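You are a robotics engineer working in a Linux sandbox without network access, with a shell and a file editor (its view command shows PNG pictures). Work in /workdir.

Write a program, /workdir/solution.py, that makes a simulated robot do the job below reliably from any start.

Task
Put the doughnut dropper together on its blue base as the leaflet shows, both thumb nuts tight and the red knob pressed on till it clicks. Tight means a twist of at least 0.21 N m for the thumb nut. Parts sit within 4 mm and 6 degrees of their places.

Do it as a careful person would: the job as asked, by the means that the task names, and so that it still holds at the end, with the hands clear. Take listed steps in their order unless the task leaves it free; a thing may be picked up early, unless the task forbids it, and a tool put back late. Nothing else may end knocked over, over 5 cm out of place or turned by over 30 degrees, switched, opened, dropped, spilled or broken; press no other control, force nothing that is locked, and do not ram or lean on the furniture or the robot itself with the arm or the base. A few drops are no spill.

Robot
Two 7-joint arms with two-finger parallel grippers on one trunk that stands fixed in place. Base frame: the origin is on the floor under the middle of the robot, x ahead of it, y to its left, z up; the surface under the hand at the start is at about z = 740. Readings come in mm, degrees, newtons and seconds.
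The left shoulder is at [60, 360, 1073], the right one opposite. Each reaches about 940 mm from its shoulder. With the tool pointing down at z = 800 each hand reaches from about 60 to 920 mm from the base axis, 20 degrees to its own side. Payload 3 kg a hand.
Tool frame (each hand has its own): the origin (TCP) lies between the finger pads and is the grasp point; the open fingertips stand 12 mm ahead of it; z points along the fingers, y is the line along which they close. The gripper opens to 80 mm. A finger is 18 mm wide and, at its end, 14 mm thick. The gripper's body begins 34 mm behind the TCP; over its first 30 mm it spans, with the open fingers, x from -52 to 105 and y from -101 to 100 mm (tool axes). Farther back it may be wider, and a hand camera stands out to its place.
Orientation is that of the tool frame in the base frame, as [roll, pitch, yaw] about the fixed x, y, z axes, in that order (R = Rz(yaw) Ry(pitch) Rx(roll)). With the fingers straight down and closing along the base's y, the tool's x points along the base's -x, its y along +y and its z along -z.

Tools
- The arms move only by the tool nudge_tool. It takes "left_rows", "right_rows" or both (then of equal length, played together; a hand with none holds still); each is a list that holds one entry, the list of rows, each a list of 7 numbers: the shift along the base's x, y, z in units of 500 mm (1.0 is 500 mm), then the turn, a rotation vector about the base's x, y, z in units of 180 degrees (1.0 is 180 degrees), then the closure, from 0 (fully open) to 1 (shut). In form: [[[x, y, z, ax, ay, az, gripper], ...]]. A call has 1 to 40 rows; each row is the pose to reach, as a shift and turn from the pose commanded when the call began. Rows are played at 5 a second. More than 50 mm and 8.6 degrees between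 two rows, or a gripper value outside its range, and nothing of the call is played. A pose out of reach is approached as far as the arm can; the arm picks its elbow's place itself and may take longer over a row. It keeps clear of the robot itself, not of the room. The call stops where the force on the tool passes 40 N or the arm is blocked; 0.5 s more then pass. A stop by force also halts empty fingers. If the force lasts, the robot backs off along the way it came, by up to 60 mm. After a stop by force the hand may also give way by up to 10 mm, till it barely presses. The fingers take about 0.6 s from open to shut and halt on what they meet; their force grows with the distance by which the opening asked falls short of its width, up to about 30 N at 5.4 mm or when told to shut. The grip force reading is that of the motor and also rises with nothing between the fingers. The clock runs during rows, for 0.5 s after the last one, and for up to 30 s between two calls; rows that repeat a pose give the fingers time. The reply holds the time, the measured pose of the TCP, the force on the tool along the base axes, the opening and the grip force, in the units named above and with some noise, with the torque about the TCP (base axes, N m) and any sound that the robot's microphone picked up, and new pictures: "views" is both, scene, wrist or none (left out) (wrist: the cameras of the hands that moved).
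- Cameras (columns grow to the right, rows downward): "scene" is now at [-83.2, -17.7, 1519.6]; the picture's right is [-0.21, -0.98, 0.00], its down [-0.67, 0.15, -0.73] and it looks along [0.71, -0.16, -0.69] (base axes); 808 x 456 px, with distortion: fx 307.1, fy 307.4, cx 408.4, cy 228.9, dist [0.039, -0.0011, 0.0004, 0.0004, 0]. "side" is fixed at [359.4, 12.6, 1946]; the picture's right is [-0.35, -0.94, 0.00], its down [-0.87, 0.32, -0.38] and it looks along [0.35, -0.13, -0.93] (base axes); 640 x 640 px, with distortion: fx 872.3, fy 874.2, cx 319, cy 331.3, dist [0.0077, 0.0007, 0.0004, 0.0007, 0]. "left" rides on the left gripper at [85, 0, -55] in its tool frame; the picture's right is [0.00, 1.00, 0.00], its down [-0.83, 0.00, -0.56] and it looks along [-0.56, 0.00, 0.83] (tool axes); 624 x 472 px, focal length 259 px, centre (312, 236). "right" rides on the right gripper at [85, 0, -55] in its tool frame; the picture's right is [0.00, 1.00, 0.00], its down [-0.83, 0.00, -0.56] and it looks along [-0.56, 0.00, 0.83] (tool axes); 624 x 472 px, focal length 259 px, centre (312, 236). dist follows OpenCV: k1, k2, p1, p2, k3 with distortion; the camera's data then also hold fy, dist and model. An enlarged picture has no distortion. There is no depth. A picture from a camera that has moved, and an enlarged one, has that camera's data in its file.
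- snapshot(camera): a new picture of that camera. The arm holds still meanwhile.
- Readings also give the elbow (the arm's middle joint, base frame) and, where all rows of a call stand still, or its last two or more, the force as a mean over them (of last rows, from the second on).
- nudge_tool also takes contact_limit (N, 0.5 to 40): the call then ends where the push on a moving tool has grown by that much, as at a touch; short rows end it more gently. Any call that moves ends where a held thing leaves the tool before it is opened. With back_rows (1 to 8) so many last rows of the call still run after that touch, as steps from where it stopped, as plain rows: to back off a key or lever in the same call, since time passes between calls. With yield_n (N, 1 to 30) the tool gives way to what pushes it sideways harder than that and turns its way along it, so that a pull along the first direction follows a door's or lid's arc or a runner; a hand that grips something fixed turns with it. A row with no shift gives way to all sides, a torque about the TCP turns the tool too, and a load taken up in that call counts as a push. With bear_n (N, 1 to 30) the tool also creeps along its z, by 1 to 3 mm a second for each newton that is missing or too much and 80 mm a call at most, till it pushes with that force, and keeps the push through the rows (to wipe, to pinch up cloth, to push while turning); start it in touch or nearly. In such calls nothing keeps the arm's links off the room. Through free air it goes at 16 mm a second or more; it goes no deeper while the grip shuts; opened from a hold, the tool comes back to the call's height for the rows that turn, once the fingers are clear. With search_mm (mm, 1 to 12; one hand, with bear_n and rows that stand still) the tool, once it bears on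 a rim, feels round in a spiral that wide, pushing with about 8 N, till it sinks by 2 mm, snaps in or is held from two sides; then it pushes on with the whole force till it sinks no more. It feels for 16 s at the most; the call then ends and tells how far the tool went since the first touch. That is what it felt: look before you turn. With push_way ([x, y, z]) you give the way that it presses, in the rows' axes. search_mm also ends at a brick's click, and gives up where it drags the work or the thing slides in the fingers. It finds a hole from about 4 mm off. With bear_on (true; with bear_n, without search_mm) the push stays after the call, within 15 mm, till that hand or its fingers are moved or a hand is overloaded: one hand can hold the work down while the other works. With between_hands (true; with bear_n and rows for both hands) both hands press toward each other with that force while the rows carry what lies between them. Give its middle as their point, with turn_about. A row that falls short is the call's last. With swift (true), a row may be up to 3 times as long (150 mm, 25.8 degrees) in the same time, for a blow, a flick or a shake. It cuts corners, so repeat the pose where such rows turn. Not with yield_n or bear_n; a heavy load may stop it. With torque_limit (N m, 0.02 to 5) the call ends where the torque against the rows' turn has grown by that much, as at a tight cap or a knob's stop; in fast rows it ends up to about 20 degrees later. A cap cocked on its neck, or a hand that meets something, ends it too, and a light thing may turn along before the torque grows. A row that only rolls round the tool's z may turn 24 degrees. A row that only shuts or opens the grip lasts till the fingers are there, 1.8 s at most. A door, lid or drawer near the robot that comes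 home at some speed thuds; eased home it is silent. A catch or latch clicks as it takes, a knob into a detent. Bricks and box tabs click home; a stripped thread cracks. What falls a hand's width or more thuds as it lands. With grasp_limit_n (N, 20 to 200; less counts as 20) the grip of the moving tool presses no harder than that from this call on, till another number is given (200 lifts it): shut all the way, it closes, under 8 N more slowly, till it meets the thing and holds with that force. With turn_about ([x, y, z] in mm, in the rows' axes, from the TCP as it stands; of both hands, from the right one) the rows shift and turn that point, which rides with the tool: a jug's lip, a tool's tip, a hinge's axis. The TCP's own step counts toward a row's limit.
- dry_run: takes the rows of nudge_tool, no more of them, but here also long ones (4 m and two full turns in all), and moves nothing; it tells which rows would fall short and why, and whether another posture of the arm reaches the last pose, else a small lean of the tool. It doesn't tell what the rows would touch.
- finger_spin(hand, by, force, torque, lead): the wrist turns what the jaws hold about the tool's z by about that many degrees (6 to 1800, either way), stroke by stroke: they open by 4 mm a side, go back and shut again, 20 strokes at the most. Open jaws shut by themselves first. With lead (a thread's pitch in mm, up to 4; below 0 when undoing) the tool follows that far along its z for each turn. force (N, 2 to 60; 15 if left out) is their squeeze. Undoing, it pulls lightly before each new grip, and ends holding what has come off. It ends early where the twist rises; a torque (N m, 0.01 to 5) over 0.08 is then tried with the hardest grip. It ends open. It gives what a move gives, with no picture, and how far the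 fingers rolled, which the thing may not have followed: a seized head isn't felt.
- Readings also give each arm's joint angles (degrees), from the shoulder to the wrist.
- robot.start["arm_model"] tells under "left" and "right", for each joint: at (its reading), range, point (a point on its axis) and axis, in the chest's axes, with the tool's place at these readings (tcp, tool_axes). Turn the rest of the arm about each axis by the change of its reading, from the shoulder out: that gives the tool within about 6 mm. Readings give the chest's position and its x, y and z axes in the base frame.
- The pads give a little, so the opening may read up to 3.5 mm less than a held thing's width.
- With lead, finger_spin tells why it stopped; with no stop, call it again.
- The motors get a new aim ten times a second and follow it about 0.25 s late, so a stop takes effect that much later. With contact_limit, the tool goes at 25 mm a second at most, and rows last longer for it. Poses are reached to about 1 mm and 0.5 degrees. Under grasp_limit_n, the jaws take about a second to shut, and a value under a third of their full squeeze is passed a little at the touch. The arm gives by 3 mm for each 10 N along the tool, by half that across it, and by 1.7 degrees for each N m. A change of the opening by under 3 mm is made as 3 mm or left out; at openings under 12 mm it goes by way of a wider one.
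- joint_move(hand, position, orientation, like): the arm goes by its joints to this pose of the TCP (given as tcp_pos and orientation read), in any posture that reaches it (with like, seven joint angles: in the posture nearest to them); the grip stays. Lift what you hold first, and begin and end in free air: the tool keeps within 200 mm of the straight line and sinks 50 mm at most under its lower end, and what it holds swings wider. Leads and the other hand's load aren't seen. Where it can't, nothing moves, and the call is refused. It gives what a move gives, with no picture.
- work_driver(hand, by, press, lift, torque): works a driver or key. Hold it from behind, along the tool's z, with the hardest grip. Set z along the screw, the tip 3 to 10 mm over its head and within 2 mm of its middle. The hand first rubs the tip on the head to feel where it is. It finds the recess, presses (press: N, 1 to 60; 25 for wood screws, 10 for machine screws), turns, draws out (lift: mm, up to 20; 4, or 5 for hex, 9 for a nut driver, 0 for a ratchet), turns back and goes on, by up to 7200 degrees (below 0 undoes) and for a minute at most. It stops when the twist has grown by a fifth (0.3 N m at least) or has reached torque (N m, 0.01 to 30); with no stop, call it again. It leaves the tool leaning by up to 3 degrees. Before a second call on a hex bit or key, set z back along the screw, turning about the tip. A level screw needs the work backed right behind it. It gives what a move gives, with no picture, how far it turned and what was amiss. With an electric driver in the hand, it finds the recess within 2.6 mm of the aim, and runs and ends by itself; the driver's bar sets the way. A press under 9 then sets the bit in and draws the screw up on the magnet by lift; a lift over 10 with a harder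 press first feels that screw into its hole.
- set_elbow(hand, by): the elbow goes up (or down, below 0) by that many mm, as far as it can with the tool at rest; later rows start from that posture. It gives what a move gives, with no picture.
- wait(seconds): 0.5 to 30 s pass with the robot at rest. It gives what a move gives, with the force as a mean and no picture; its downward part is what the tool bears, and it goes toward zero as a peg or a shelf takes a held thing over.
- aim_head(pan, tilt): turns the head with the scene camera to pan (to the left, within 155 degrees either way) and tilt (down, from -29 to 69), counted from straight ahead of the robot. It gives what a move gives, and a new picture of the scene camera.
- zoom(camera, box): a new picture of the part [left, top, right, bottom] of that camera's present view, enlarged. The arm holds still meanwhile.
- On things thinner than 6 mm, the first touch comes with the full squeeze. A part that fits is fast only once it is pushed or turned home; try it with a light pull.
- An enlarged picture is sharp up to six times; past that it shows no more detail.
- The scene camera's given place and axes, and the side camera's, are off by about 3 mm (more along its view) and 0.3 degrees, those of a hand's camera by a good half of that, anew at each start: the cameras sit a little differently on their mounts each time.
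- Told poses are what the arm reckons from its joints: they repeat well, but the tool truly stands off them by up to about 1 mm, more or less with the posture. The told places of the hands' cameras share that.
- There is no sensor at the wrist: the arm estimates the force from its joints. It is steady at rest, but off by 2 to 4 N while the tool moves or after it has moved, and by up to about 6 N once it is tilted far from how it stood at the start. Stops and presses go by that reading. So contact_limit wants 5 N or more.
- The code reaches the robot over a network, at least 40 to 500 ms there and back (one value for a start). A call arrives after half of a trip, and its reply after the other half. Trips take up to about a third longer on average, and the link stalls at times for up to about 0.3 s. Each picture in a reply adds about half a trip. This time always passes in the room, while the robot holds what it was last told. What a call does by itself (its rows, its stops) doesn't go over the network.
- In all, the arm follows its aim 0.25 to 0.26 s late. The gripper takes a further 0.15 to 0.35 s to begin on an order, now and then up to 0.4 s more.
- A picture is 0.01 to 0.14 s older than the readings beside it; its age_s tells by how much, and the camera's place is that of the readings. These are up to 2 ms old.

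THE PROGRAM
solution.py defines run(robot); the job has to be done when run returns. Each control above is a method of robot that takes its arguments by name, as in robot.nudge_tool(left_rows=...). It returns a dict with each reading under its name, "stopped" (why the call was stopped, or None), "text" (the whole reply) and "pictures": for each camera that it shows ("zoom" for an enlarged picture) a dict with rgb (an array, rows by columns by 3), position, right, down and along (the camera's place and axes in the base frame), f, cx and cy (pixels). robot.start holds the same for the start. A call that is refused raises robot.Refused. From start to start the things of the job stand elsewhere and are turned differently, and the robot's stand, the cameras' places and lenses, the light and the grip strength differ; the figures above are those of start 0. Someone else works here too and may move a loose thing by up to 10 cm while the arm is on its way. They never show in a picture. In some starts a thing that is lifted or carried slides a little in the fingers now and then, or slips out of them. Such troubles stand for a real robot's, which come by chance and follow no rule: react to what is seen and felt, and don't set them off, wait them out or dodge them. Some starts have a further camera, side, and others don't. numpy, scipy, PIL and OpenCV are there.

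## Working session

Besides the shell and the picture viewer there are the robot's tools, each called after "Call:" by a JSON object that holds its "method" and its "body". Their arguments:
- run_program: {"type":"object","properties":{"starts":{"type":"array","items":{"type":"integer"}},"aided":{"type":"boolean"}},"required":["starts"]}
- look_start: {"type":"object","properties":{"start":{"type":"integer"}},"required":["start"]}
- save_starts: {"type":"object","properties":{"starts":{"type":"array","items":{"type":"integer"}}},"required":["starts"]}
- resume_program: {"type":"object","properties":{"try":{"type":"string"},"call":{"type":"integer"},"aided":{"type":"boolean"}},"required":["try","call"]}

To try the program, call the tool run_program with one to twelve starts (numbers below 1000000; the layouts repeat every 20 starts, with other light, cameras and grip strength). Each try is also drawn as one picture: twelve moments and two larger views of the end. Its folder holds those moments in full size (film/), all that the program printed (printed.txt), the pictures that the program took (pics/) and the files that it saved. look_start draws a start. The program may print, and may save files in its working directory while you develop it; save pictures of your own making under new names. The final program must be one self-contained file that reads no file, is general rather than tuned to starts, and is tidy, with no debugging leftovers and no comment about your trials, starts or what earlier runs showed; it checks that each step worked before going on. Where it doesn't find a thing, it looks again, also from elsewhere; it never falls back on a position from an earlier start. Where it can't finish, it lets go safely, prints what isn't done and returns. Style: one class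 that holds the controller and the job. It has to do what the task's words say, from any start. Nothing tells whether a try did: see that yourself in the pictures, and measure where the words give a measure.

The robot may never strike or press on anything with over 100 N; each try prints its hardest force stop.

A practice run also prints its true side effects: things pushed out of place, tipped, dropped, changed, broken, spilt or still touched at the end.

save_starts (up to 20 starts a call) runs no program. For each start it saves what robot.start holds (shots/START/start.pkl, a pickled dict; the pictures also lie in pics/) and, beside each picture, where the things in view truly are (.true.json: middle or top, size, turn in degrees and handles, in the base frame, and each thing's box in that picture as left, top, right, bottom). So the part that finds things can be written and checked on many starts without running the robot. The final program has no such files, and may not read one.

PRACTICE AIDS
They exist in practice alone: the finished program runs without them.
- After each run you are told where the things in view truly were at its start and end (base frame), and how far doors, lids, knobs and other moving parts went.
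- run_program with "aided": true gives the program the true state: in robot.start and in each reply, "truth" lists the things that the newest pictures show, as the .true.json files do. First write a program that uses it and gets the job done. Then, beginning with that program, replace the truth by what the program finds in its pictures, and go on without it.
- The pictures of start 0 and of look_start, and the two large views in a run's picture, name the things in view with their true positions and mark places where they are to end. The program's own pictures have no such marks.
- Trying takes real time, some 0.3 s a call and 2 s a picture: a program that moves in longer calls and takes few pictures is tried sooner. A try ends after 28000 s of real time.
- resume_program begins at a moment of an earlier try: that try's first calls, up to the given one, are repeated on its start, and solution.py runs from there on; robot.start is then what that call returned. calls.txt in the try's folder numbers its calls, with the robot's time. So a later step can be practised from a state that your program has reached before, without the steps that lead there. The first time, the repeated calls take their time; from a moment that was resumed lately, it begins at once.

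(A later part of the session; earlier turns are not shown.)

View /workdir/tmp/a.png

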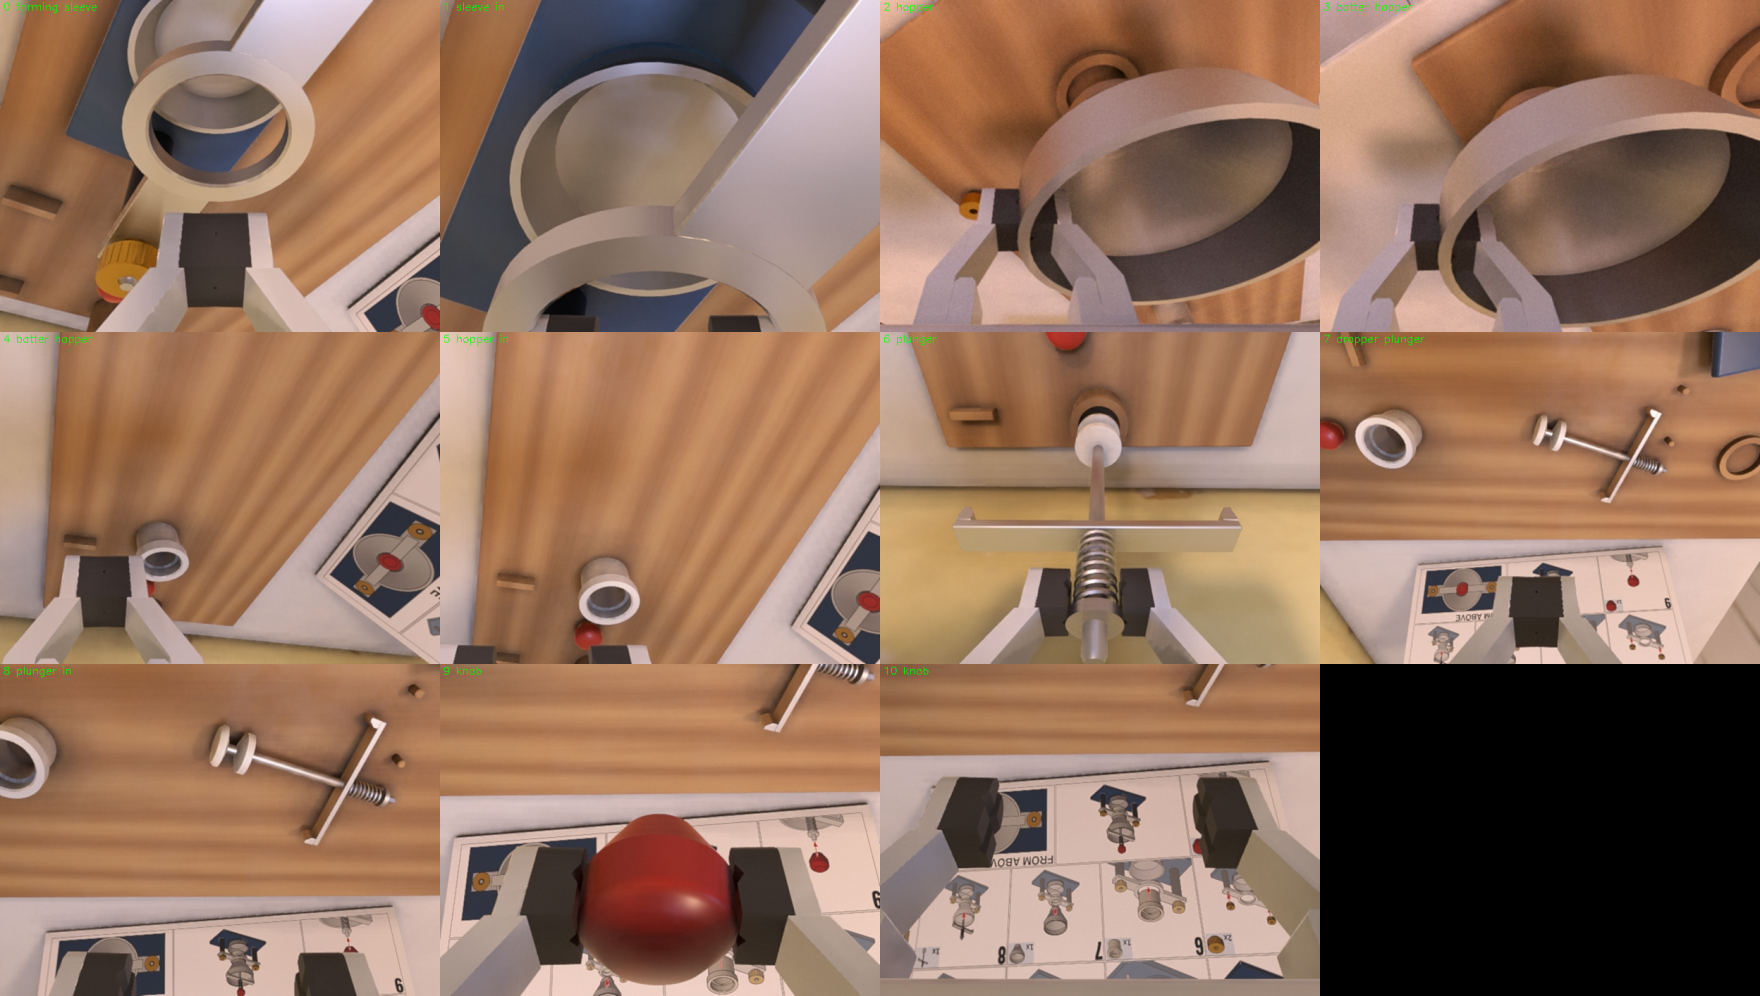

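```bash
cd /workdir && ls && cat devlib.py && cat fitlib.py && cat solution.py
```

```text
__pycache__
devlib.py
fitlib.py
geo.py
inspect0.py
m1.py
m2.py
m3.py
m4.py
m5.py
mont.py
out.sh
pics
runs
shots
showlog.py
solution.py
start0
tmp
import numpy as np, cv2, pickle, time
from scipy.spatial.transform import Rotation as Rot
DOWN=np.diag([-1.,1.,-1.])
def rz(a): return Rot.from_euler('z',a,degrees=True).as_matrix()
def ry(a): return Rot.from_euler('y',a,degrees=True).as_matrix()
def rx(a): return Rot.from_euler('x',a,degrees=True).as_matrix()
def tool(yaw=0,lean=0,side=0): return rz(yaw)@ry(-lean)@rx(side)@DOWN
def proj(p,X):
    d=np.asarray(X,float)-p['position']; z=d@p['along']
    return np.stack([p['f']*(d@p['right'])/z+p['cx'],p['f']*(d@p['down'])/z+p['cy']],-1)
class Dev:
    def __init__(s,robot):
        s.r=robot; s.last=robot.start; s.log=[]
        s.cmd={h:s.pose(h) for h in ('left','right')}
        s.grip={h:0. if s.last[h+'_opening']>79 else 1. for h in ('left','right')}
        s.truth=robot.start.get('truth')
    def pose(s,h):
        return np.array(s.last[h+'_tcp_pos'],float),Rot.from_euler('xyz',s.last[h+'_orientation'],degrees=True).as_matrix()
    def upd(s,r):
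        s.last={**s.last,**r}
        if r.get('truth'): s.truth=r['truth']
        return r
    def show(s,h,tag=''):
        l=s.last; p,R=s.pose(h)
        print(tag,'t',l['clock'],h,'pos',p,'err',np.round(p-s.cmd[h][0],1),'rerr',np.round(Rot.from_matrix(R@s.cmd[h][1].T).as_rotvec(degrees=True),2),'F',l[h+'_force'],'T',l[h+'_torque'],'open',l[h+'_opening'],l[h+'_finger_force'],'stop',l['stopped'],'elb',l[h+'_elbow'])
        extra=[x for x in l['text'].split('\n') if not x.startswith(('left_','right_','clock','chest','head pan','right joints allow','left joints allow'))]
        if extra: print('    ',extra)
    def move(s,h,pos=None,R=None,grip=None,step=40,astep=8,hold=0,**kw):
        p0,R0=s.cmd[h]; pos=p0 if pos is None else np.array(pos,float); R=R0 if R is None else R
        if grip is not None: s.grip[h]=grip
        d=pos-p0; w=Rot.from_matrix(R@R0.T).as_rotvec(degrees=True)
        n=int(max(1,np.ceil(np.linalg.norm(d)/step),np.ceil(np.linalg.norm(w)/astep)))
        n=min(n,40-hold)
        rows=[[*(d*k/n/500),*(w*k/n/180),s.grip[h]] for k in range(1,n+1)]
        rows+=[rows[-1]]*hold
        r=s.upd(s.r.nudge_tool(**{h+'_rows':[[[float(x) for x in q] for q in rows]]},**kw))
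        s.cmd[h]=(pos,R) if not r['stopped'] and 'out of reach' not in r['text'] else s.pose(h)
        return r
    def snap(s,h):
        r=s.r.snapshot(camera=h); 
        if r.get('truth'): s.truth=r['truth']
        p=r['pictures'][h]; s.view=p; s.log.append(dict(p,tcp=s.pose(h),hand=h)); return p
    def cam(s,h):
        p,R=s.pose(h); a=np.radians(34.2)
        return dict(position=p+R@[85,0,-55],right=R[:,1],down=R@[-np.cos(a),0,-np.sin(a)],along=R@[-np.sin(a),0,np.cos(a)],f=259.1,cx=312,cy=236)
    def zoom(s,h,X,rad,tag=''):
        c=s.cam(h); u,v=proj(c,X); k=c['f']*rad/((np.array(X)-c['position'])@c['along'])
        k=min(k,235); w=k*624/472; u=np.clip(u,w,624-w); v=np.clip(v,k,472-k)
        r=s.r.zoom(camera=h,box=[int(u-w),int(v-k),int(u+w),int(v+k)])
        if r.get('truth'): s.truth=r['truth']
        p=r['pictures']['zoom']; s.log.append(dict(p,tcp=s.pose(h),hand=h,tag=tag)); return p
    def thing(s,name,T=None):
        T=T or s.truth; T=T['things'] if isinstance(T,dict) else T
        return [t for t in T if t['name']==name]
    def save(s): pickle.dump(s.log,open('log.pkl','wb'))
import numpy as np, cv2, pickle
from scipy.optimize import least_squares
from scipy.spatial.transform import Rotation as Rot
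from devlib import *
def corrected(p,c):
    """c: 3 shift (tool axes) + 3 rotvec deg (tool axes)"""
    R=p['tcp'][1]; Q=Rot.from_rotvec(R@c[3:],degrees=True).as_matrix()
    return dict(p,position=p['position']+R@c[:3],right=Q@p['right'],down=Q@p['down'],along=Q@p['along'])
def circle(c,r,n=48,a0=0,a1=360):
    a=np.radians(np.linspace(a0,a1,n,endpoint=False))
    return np.asarray(c)+r*np.c_[np.cos(a),np.sin(a),0*a], np.c_[-np.sin(a),np.cos(a),0*a]
def seg(a,b,n=12):
    a,b=np.array(a,float),np.array(b,float); t=(np.arange(n)+.5)/n
    return a+(b-a)*t[:,None], np.tile((b-a)/np.linalg.norm(b-a),(n,1))
def cat(*cs): return np.vstack([c[0] for c in cs]),np.vstack([c[1] for c in cs])
def edges(p,P,T,reach):
    if 'sm' not in p: p['sm']=cv2.GaussianBlur(np.sqrt(p['rgb'].astype(np.float32)*255),(0,0),0.8)
    uv=proj(p,P); t=proj(p,P+T*.1)-uv; t/=np.linalg.norm(t,axis=1)[:,None]; n=np.c_[-t[:,1],t[:,0]]
    s=np.arange(-reach-1,reach+1.01,.5)
    prof=0
    for o in (-1.5,0,1.5):
        q=(uv[:,None]+n[:,None]*s[None,:,None]+t[:,None]*o).astype(np.float32)
        prof=prof+cv2.remap(p['sm'],q[...,0]-.5,q[...,1]-.5,cv2.INTER_LINEAR,borderMode=cv2.BORDER_REPLICATE)/3
    g=np.linalg.norm(prof[:,2:]-prof[:,:-2],axis=2); s=s[1:-1]
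    pk=(g[:,1:-1]>=g[:,2:])&(g[:,1:-1]>=g[:,:-2])
    k=np.argmax(np.where(pk,g[:,1:-1],0)*np.exp(-.5*(s[1:-1]/reach)**2),axis=1)+1; i=np.arange(len(P))
    a,b,c=g[i,k-1],g[i,k],g[i,k+1]
    off=s[k]+.5*np.clip(.5*(a-c)/np.minimum(a-2*b+c,-1e-6),-1,1)
    H,W=p['rgb'].shape[:2]
    ok=pk[i,k-1]&(uv[:,0]>3)&(uv[:,0]<W-3)&(uv[:,1]>3)&(uv[:,1]<H-3)
    return uv+n*off[:,None],n,np.clip((b-2)/6,0,1)*ok
def bundle(views,model,x0,reaches=(10,6,3,2,2),prior=None,verbose=True):
    """model(x,i)->(view,P,T)"""
    x=np.array(x0,float)
    for reach in reaches:
        M=[]
        for i in range(len(views)):
            v,P,T=model(x,i); M.append(edges(v,P,T,reach)); views[i]['sm']=v['sm']
        def res(x,split=False):
            out=[]
            for i,(m,n,w) in enumerate(M):
                v,P,T=model(x,i); out.append(((proj(v,P)-m)*n).sum(1)*w)
            if split: return out
            if prior: out.append(prior(x))
            return np.concatenate(out)
        nm=sum(len(m[0]) for m in M); c=max(.5,reach/4)
        for it in range(5):
            r=res(x); J=np.array([(res(x+1e-3*e)-r)/1e-3 for e in np.eye(len(x))]).T
            w=np.ones(len(r)); w[:nm]=1/(1+(r[:nm]/c)**2)/c**2/4
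            x=x-np.linalg.solve(J.T@(J*w[:,None])+1e-6*np.eye(len(x)),J.T@(w*r))
    if verbose: print('med res',[round(float(np.median(abs(r[r!=0]))),2) if (r!=0).any() else None for r in res(x,True)])
    return x
def draw(v,P,col=(0,255,0)):
    im=np.ascontiguousarray(v['rgb'][...,::-1])
    for u in proj(v,P):
        if abs(u).max()<5000: cv2.circle(im,tuple(np.round((u-.5)*16).astype(int)),14,col,-1,cv2.LINE_AA,4)
    return im
import sys,os; sys.path.insert(0,'/workdir')
from devlib import *
import contextlib
def run(robot):
  with open('out.txt','w') as f, contextlib.redirect_stdout(f):
    robot.start=robot.wait(seconds=.5)
    d=Dev(robot); h='right'; Z=752; yb=0.2; b=np.array([746,-130.2,Z])
    def tr(n):
        robot_=robot.snapshot(camera='scene'); print('   truth',[(t['centre'],t['yaw'],t['tilt'],t['foot_top_z']) for t in robot_['truth'] if t['name']==n])
    up=np.array([0,0,1.])
    def pick(h,g,R,w,n,high=130,lift=100):
        d.move(h,g+up*high,R,grip=1-w/80); d.move(h,g+up*25); d.move(h,g,step=10,contact_limit=8); d.show(h,n+' down')
        d.move(h,grip=1.,hold=4); d.show(h,'grip'); d.move(h,g+up*lift,step=20); tr(n)
    def place(h,g,R,w,n,high,near,look,rad,lim=6):
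        d.move(h,g+up*high,R,step=25); d.move(h,g+up*near,step=15,hold=1); d.zoom(h,look,rad,n)
        d.move(h,g-up*8,step=3,contact_limit=lim); d.show(h,'set'); tr(n)
        d.move(h,grip=1-w/80,hold=3); d.move(h,g+up*80,step=20); tr(n)
    d.move(h,d.cmd[h][0]+up*80,grip=0.)
    pick(h,np.array([783,-299,Z+45]),tool(-60),78,'forming sleeve',lift=130)
    place(h,b+up*(61+45),tool(-60),78,'forming sleeve',60,38,b+up*110,55)
    d.zoom(h,b+up*100,55,'sleeve in')
    d.move(h,[600,-300,1000],tool(0))
    h='left'; d.move(h,[600,300,1000],tool(0))
    c=np.array([818,125.7,Z]); az=-30; e=rz(az)[:,0]
    pick(h,c-53*e+up*81,tool(az+90-180),25,'batter hopper',lift=30); d.zoom(h,c+up*80,80,'hopper')
    c2=np.array([700,90+40,Z])
    c2=np.array([690,165,Z]); place(h,c2-53*e+up*81,tool(az-90),25,'batter hopper',30,10,c2+up*50,80)
    d.move(h,[500,400,1000],tool(0))
    h='right'; az=40; e=rz(az)[:,0]; d.move(h,[600,-100,1000],tool(az-90))
    pick(h,c2-53*e+up*81,tool(az-90),25,'batter hopper',high=80,lift=130)
    az=10; e=rz(az)[:,0]
    place(h,b-53*e+up*(81+93.5),tool(az-90),25,'batter hopper',35,16,b+up*140,80)
    d.zoom(h,b+up*150,80,'hopper in')
    d.move(h,[700,-300,1020],tool(-90))
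    c=np.array([810,-454,Z])
    pick(h,c+up*158,tool(-89.4),40,'dropper plunger',high=80,lift=45); d.zoom(h,c+up*140,90,'plunger')
    d.move(h,[780,-330,Z+158+195],step=25)
    place(h,b+up*(158+60),tool(0),40,'dropper plunger',135,50,b+up*200,90)
    d.move(h,b+up*290+[-20,0,0]); d.zoom(h,b+up*190,75,'plunger in')
    d.move(h,[700,-330,1040],tool(-70))
    pick(h,np.array([784,-379,Z+19]),tool(-70),50,'plunger knob',high=200,lift=270)
    g=b+up*(60+175+19)
    d.move(h,g+up*20,tool(0),step=25); d.move(h,g+up*5,hold=1); d.zoom(h,g-up*15,40,'knob')
    d.move(h,g-up*20,step=2,contact_limit=6); d.show(h,'knob touch'); tr('plunger knob')
    for lim in (12,20,30):
        d.move(h,g-up*25,step=2,contact_limit=lim); d.show(h,'knob push'); tr('plunger knob'); tr('dropper plunger')
        if 'click' in d.last['text']: break
    d.move(h,grip=.3,hold=3); d.zoom(h,g-up*15,40,'knob'); d.move(h,g+up*50); tr('plunger knob')
    d.save()
```

```bash
cd /workdir && cat m3.py m4.py geo.py mont.py showlog.py out.sh; ls runs shots/0 shots/0/pics; cat shots/0/pics/000_scene.true.json | head -c 5000
```

```text
from fitlib import *
from mont import mont
np.set_printoptions(precision=2,suppress=True,linewidth=150)
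A=np.radians(34.2); MOUNT=np.array([[0,1,0],[-np.cos(A),0,-np.sin(A)],[-np.sin(A),0,np.cos(A)]])
def camtool(v):
    R=np.array([v['right'],v['down'],v['along']]).T@MOUNT
    return v['position']-R@[85,0,-55],R
def variant(v,mode):
    v=dict(v)
    p,R=camtool(v)
    if mode=='cam': v['tcp']=(p,R)
    if mode in('tcp','mix'):
        if mode=='tcp': R=v['tcp'][1]
        p=v['tcp'][0]; v['tcp']=(p,R); v['position']=p+R@[85,0,-55]; v['right'],v['down'],v['along']=MOUNT@R.T
    return v
if __name__=='__main__':
  out={}
  for st,b in ((0,[746,-130,1]),(5,[776,-120,0]),(14,[746,-122,-1])):
    L=pickle.load(open(f'runs/006_start{st}/log.pkl','rb'))
    print(np.array([camtool(v)[0]-v['tcp'][0] for v in L[4:22:2]]).T)
    print(np.array([Rot.from_matrix(camtool(v)[1]@v['tcp'][1].T).as_rotvec(degrees=True) for v in L[4:22:2]]).T)
    for mode in ('cam','tcp'):
        V=[variant(v,mode) for v in L if v['tag']=='post']
        def model(x,i):
            v=corrected(V[i],x[:6]); bx,by,yaw,half,zt,rt=x[6:]
            P,T=circle([0,half*(1 if i%2==0 else -1),zt],rt,32)
            Q=rz(yaw); return v,P@Q.T+[bx,by,0],T@Q.T
        x=bundle(V,model,[0]*6+b+[80.5,863,3],reaches=(30,25,15,10,6,3,3),prior=lambda x:np.r_[x[:3]/4,x[3:6]/.4])
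        print(st,mode,x); out[st,mode]=x
  pickle.dump(out,open('tmp/cal.pkl','wb'))
from m3 import *
def pad(q):
    zt,ys,ys2,zb,zf,yb=q; out=[]
    for s in (1,-1):
        out+=[seg([9,s*42,zt],[9,s*48,zt],6),seg([9,s*ys,zt-1.5],[9,s*ys2,zb+1.5],12),seg([6,s*yb,zb],[-8,s*yb,zb],10),seg([-9,s*42,zf],[-9,s*48,zf],6)]
    return cat(*out)
def toolview(v):
    v=dict(v); v['position']=np.array([85.,0,-55]); v['right'],v['down'],v['along']=MOUNT; v['tcp']=(np.zeros(3),np.eye(3)); return v
if __name__=='__main__':
    cal=pickle.load(open('tmp/cal.pkl','rb'))
    L=pickle.load(open('runs/006_start5/log.pkl','rb'))
    v=corrected(toolview(L[3]),cal[5,'cam'][:6])
    def bp(u,x):
        d=v['along']+(u[0]-v['cx'])/v['f']*v['right']+(u[1]-v['cy'])/v['f']*v['down']; return v['position']+d*(x-v['position'][0])/d[0]
    for u,x in (((239,92),9),((173,92),9),((283,178),9),((242,245),-9),((188,244),-9),((270,92),9),((321,179),9),((497,303),10.5)): print(u,bp(u,x))
    V=[];C=[]
    for st in (0,5,14):
        L=pickle.load(open(f'runs/006_start{st}/log.pkl','rb'))
        for k in (2,3): V.append(corrected(toolview(L[k]),cal[st,'cam'][:6]))
    q=bundle(V,lambda x,i:(V[i],*pad(x)),[9.3,49.35,49.35,-5.6,-5.3,49],reaches=(8,6,4,3)); print(q)
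    mont([draw(v,pad(q)[0]) for v in V[:4]],'tmp/a.png',2)
    pr=lambda x:np.r_[x[:3]/1.5,x[3:6]/.12]
    for st in (0,5,14):
        L=pickle.load(open(f'runs/006_start{st}/log.pkl','rb'))
        W=[toolview(L[k]) for k in (2,3)]
        c=bundle(W,lambda x,i:(corrected(W[i],x),*pad(q)),np.zeros(6),reaches=(14,10,6,4,3),prior=pr); print(st,c,cal[st,'cam'][:6])
    cs=[]
    for i in range(20):
        s=pickle.load(open(f'shots/{i}/start.pkl','rb'))
        for h in ('right','left'):
            W=[toolview(s['pictures'][h])]
            cs.append(bundle(W,lambda x,i:(corrected(W[i],x),*pad(q)),np.zeros(6),reaches=(7,5,3,2),prior=pr,verbose=False))
    cs=np.array(cs); print(cs[[0,10,28]]); print(cs[::2].mean(0),cs[1::2].mean(0),cs.std(0),abs(cs).max(0))
import numpy as np, cv2, json, pickle
def load(path):
    p=json.load(open(path+'.json')); p={k:(np.array(v) if isinstance(v,list) else v) for k,v in p.items()}
    p['rgb']=cv2.imread(path+'.png')[...,::-1].copy(); return p
def proj(p,X):
    d=np.asarray(X,float)-p['position']
    z=d@p['along']; x=d@p['right']/z; y=d@p['down']/z
    if 'dist' in p and p['dist'] is not None:
        k1,k2,p1,p2,k3=p['dist']; r=x*x+y*y; s=1+k1*r+k2*r*r+k3*r**3
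        x,y=x*s+2*p1*x*y+p2*(r+2*x*x), y*s+p1*(r+2*y*y)+2*p2*x*y
    return np.stack([p['f']*x+p['cx'],p.get('fy',p['f'])*y+p['cy']],-1)
def back(p,uv,z):
    uv=np.asarray(uv,float)
    d=p['along']+(uv[...,0:1]-p['cx'])/p['f']*p['right']+(uv[...,1:2]-p['cy'])/p.get('fy',p['f'])*p['down']
    return p['position']+d*((z-p['position'][2])/d[...,2:3])
def rect(p,x0,x1,y0,y1,z,s):
    xs=np.arange(x1,x0,-s); ys=np.arange(y1,y0,-s)
    X,Y=np.meshgrid(xs,ys,indexing='ij')
    uv=proj(p,np.stack([X,Y,np.full_like(X,z)],-1)).astype(np.float32)
    return cv2.remap(p['rgb'],uv[...,0],uv[...,1],cv2.INTER_LINEAR)
import sys, cv2, numpy as np
def mont(files,out,cols=2,w=None):
    ims=[cv2.imread(f) if isinstance(f,str) else f for f in files]
    if w: ims=[cv2.resize(i,(w,int(i.shape[0]*w/i.shape[1])),interpolation=cv2.INTER_AREA if w<i.shape[1] else cv2.INTER_CUBIC) for i in ims]
    H=max(i.shape[0] for i in ims); W=max(i.shape[1] for i in ims)
    rows=(len(ims)+cols-1)//cols
    M=np.zeros((rows*H,cols*W,3),np.uint8)
    for k,i in enumerate(ims):
        M[k//cols*H:k//cols*H+i.shape[0],k%cols*W:k%cols*W+i.shape[1]]=i
        if isinstance(files[k],str): cv2.putText(M,files[k].split('/')[-1][:-4],(k%cols*W+4,k//cols*H+14),0,0.5,(0,255,0),1)
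    cv2.imwrite(out,M)
if __name__=='__main__':
    mont(sys.argv[4:],sys.argv[1],int(sys.argv[2]),int(sys.argv[3]) or None)
import sys,pickle,cv2
from mont import mont
L=pickle.load(open(sys.argv[1]+'/log.pkl','rb'))
if len(sys.argv)==2: print([(i,p.get('tag')) for i,p in enumerate(L)]); sys.exit()
ims=[]
for i in eval(sys.argv[2]):
    im=L[i]['rgb'][...,::-1].copy(); cv2.putText(im,f"{i} {L[i].get('tag')}",(4,14),0,.5,(0,255,0)); ims.append(im)
mont(ims,'tmp/a.png',int(sys.argv[3]) if len(sys.argv)>3 else 3,int(sys.argv[4]) if len(sys.argv)>4 else None)
R=$(ls -d runs/* | tail -1); echo $R; sed -E "s/rerr \[[^]]*\]//; s/ elb .*//; s/; the commanded pose now lies on the row's line, as far along as the tool got//g; s/the force on the tool changed by as much as was asked/TOUCH/g" $R/out.txt | cut -c1-420
runs:
002_start0
003_start0
004_start0
005_start0
006_start0
006_start14
006_start5
007_start0
008_start0
009_start0
010_start0
011_start0

shots/0:
pics
start.pkl

shots/0/pics:
000_left.json
000_left.png
000_left.true.json
000_right.json
000_right.png
000_right.true.json
000_scene.json
000_scene.png
000_scene.true.json
000_side.json
000_side.png
000_side.true.json
{"time_s": 0.0, "things": [{"name": "dropper base", "centre": [746.0, -130.0, 807.0], "size": [210.0, 110.0, 111.0], "yaw": -89.0, "tilt": 0, "foot_top_z": [752.0, 863.0], "box": [361, 200, 422, 241]}, {"name": "drip pan", "centre": [693.0, 160.0, 764.0], "size": [86.0, 86.0, 24.0], "yaw": -89.0, "tilt": 0, "foot_top_z": [752.0, 776.0], "box": [295, 236, 322, 258]}, {"name": "bridge plate", "centre": [691.0, -385.0, 770.0], "size": [190.0, 70.0, 8.0], "yaw": -89.0, "tilt": 0, "foot_top_z": [766.0, 774.0], "box": [436, 217, 488, 231]}, {"name": "forming sleeve", "centre": [783.0, -299.0, 774.0], "size": [59.0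, 59.0, 44.0], "yaw": -89.0, "tilt": 0, "foot_top_z": [752.0, 795.0], "box": [425, 201, 440, 219]}, {"name": "batter hopper", "centre": [818.0, 126.0, 795.0], "size": [110.0, 110.0, 87.0], "yaw": -89.0, "tilt": 0, "foot_top_z": [752.0, 839.0], "box": [298, 197, 332, 227]}, {"name": "dropper plunger", "centre": [810.0, -454.0, 839.0], "size": [126.0, 35.0, 175.0], "yaw": 1.0, "tilt": 0, "foot_top_z": [752.0, 927.0], "box": [464, 185, 481, 202]}, {"name": "spacer tube", "centre": [734.0, 25.0, 787.0], "size": [22.0, 22.0, 70.0], "yaw": -89.0, "tilt": 0, "foot_top_z": [752.0, 822.0], "box": [342, 219, 352, 238]}, {"name": "spacer tube", "centre": [794.0, 26.0, 787.0], "size": [22.0, 22.0, 70.0], "yaw": -89.0, "tilt": 0, "foot_top_z": [752.0, 822.0], "box": [342, 208, 350, 225]}, {"name": "plunger knob", "centre": [784.0, -379.0, 766.0], "size": [32.0, 32.0, 28.0], "yaw": -179.0, "tilt": 0, "foot_top_z": [752.0, 780.0], "box": [448, 205, 456, 213]}, {"name": "thumb nut", "centre": [669.0, 69.0, 760.0], "size": [28.0, 28.0, 16.0], "yaw": -179.0, "tilt": 0, "foot_top_z": [752.0, 768.0], "box": [332, 245, 341, 253]}, {"name": "thumb nut", "centre": [670.0, 9.0, 760.0], "size": [28.0, 28.0, 16.0], "yaw": -179.0, "tilt": 0, "foot_top_z": [752.0, 768.0], "box": [350, 242, 358, 250]}]}
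```

View /workdir/start0/pics/000_side.png

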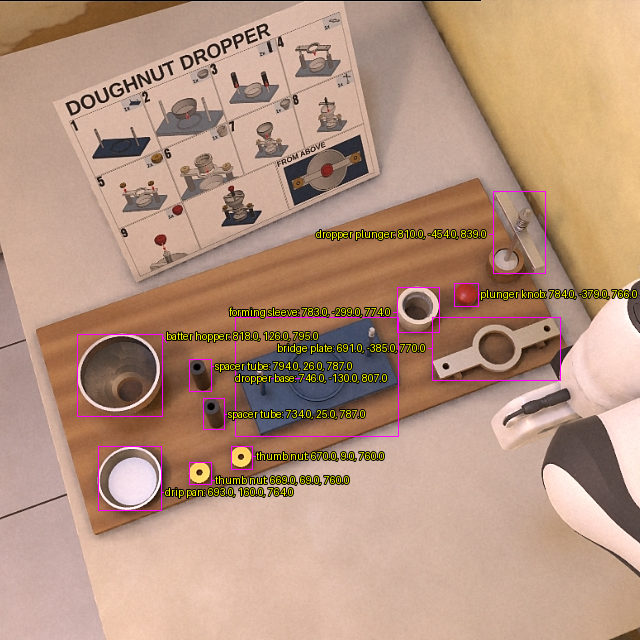

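```bash
cd /workdir && ls runs/011_start0 runs/011_start0/film; cat runs/011_start0/calls.txt | tail -90 | cut -c1-200; python showlog.py runs/004_start0; python showlog.py runs/005_start0; python showlog.py runs/011_start0
```

```text
runs/011_start0:
calls.txt
film
film.png
log.pkl
out.txt
pics
printed.txt
solution.py

runs/011_start0/film:
00_250s.png
01_335s.png
02_350s.png
03_375s.png
04_397s.png
05_407s.png
06_432s.png
07_453s.png
08_454s.png
09_455s.png
10_456s.png
11_459s.png
88 333.1 s nudge_tool
89 334.9 s nudge_tool
90 335.0 s snapshot
91 337.0 s nudge_tool
92 338.2 s nudge_tool
93 338.3 s zoom
94 342.1 s nudge_tool
95 342.2 s snapshot
96 348.4 s nudge_tool
97 350.0 s nudge_tool
98 350.1 s snapshot
99 350.2 s zoom
100 352.4 s nudge_tool
101 355.1 s nudge_tool
102 359.4 s nudge_tool
103 361.6 s nudge_tool
104 364.4 s nudge_tool
105 366.4 s nudge_tool
106 368.2 s nudge_tool
107 368.2 s snapshot
108 368.4 s zoom
109 371.1 s nudge_tool
110 372.9 s nudge_tool
111 373.0 s zoom
112 374.8 s nudge_tool
113 374.8 s snapshot
114 377.8 s nudge_tool
115 380.2 s nudge_tool
116 380.3 s snapshot
117 385.7 s nudge_tool
118 388.4 s nudge_tool
119 390.4 s nudge_tool
120 391.9 s nudge_tool
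121 392.9 s nudge_tool
122 395.3 s nudge_tool
123 397.1 s nudge_tool
124 397.2 s snapshot
125 400.0 s nudge_tool
126 401.2 s nudge_tool
127 401.3 s zoom
128 403.5 s nudge_tool
129 403.6 s snapshot
130 405.4 s nudge_tool
131 407.0 s nudge_tool
132 407.1 s snapshot
133 407.2 s zoom
134 408.9 s nudge_tool
135 410.4 s nudge_tool
136 411.4 s nudge_tool
137 413.0 s nudge_tool
138 415.0 s nudge_tool
139 416.2 s nudge_tool
140 416.3 s snapshot
141 416.4 s zoom
142 418.6 s nudge_tool
143 421.7 s nudge_tool
144 423.7 s nudge_tool
145 423.8 s zoom
146 428.4 s nudge_tool
147 428.5 s snapshot
148 430.3 s nudge_tool
149 431.9 s nudge_tool
150 432.0 s snapshot
151 432.8 s nudge_tool
152 432.9 s zoom
153 435.3 s nudge_tool
154 436.6 s nudge_tool
155 438.2 s nudge_tool
156 439.8 s nudge_tool
157 442.2 s nudge_tool
158 445.6 s nudge_tool
159 445.6 s snapshot
160 448.5 s nudge_tool
161 449.5 s nudge_tool
162 449.5 s zoom
163 452.8 s nudge_tool
164 452.8 s snapshot
165 454.1 s nudge_tool
166 454.1 s snapshot
167 454.2 s snapshot
168 455.1 s nudge_tool
169 455.2 s snapshot
170 455.3 s snapshot
171 456.1 s nudge_tool
172 456.2 s snapshot
173 456.3 s snapshot
174 458.1 s nudge_tool
175 458.2 s zoom
176 459.2 s nudge_tool
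177 459.3 s snapshot
[(0, 'base'), (1, 'base'), (2, 'base'), (3, 'base'), (4, None), (5, 'bridge'), (6, 'bridge'), (7, 'sleeve'), (8, 'sleeve'), (9, 'knob'), (10, 'plunger'), (11, 'plunger'), (12, 'plunger'), (13, 'plunger'), (14, 'nut'), (15, 'nut'), (16, 'pan'), (17, 'pan'), (18, 'hopper'), (19, 'hopper'), (20, 'tube'), (21, 'hopper')]
[(0, 'base'), (1, 'post'), (2, 'post'), (3, 'base'), (4, 'post'), (5, 'post'), (6, 'base'), (7, 'post'), (8, 'post'), (9, 'base'), (10, 'post'), (11, 'post'), (12, None), (13, 'bridge'), (14, 'bridge'), (15, 'sleeve'), (16, 'sleeve'), (17, 'knob'), (18, 'plunger'), (19, 'plunger'), (20, 'plunger'), (21, 'plunger'), (22, 'knob'), (23, 'sleeve'), (24, 'plunger'), (25, 'nut'), (26, 'nut')]
[(0, 'forming sleeve'), (1, 'sleeve in'), (2, 'hopper'), (3, 'batter hopper'), (4, 'batter hopper'), (5, 'hopper in'), (6, 'plunger'), (7, 'dropper plunger'), (8, 'plunger in'), (9, 'knob'), (10, 'knob')]
```

```bash
cd /workdir && python showlog.py runs/005_start0 "[0,3,12,13,15,17,18,20,25]" 3 520 && cp tmp/a.png tmp/b.png && python showlog.py runs/004_start0 "[16,17,18,19,20,21]" 3 520 && cp tmp/a.png tmp/c.png && python showlog.py runs/011_start0 "[0,1,2,3,6,7]" 3 520
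```

```text
(no output)
```

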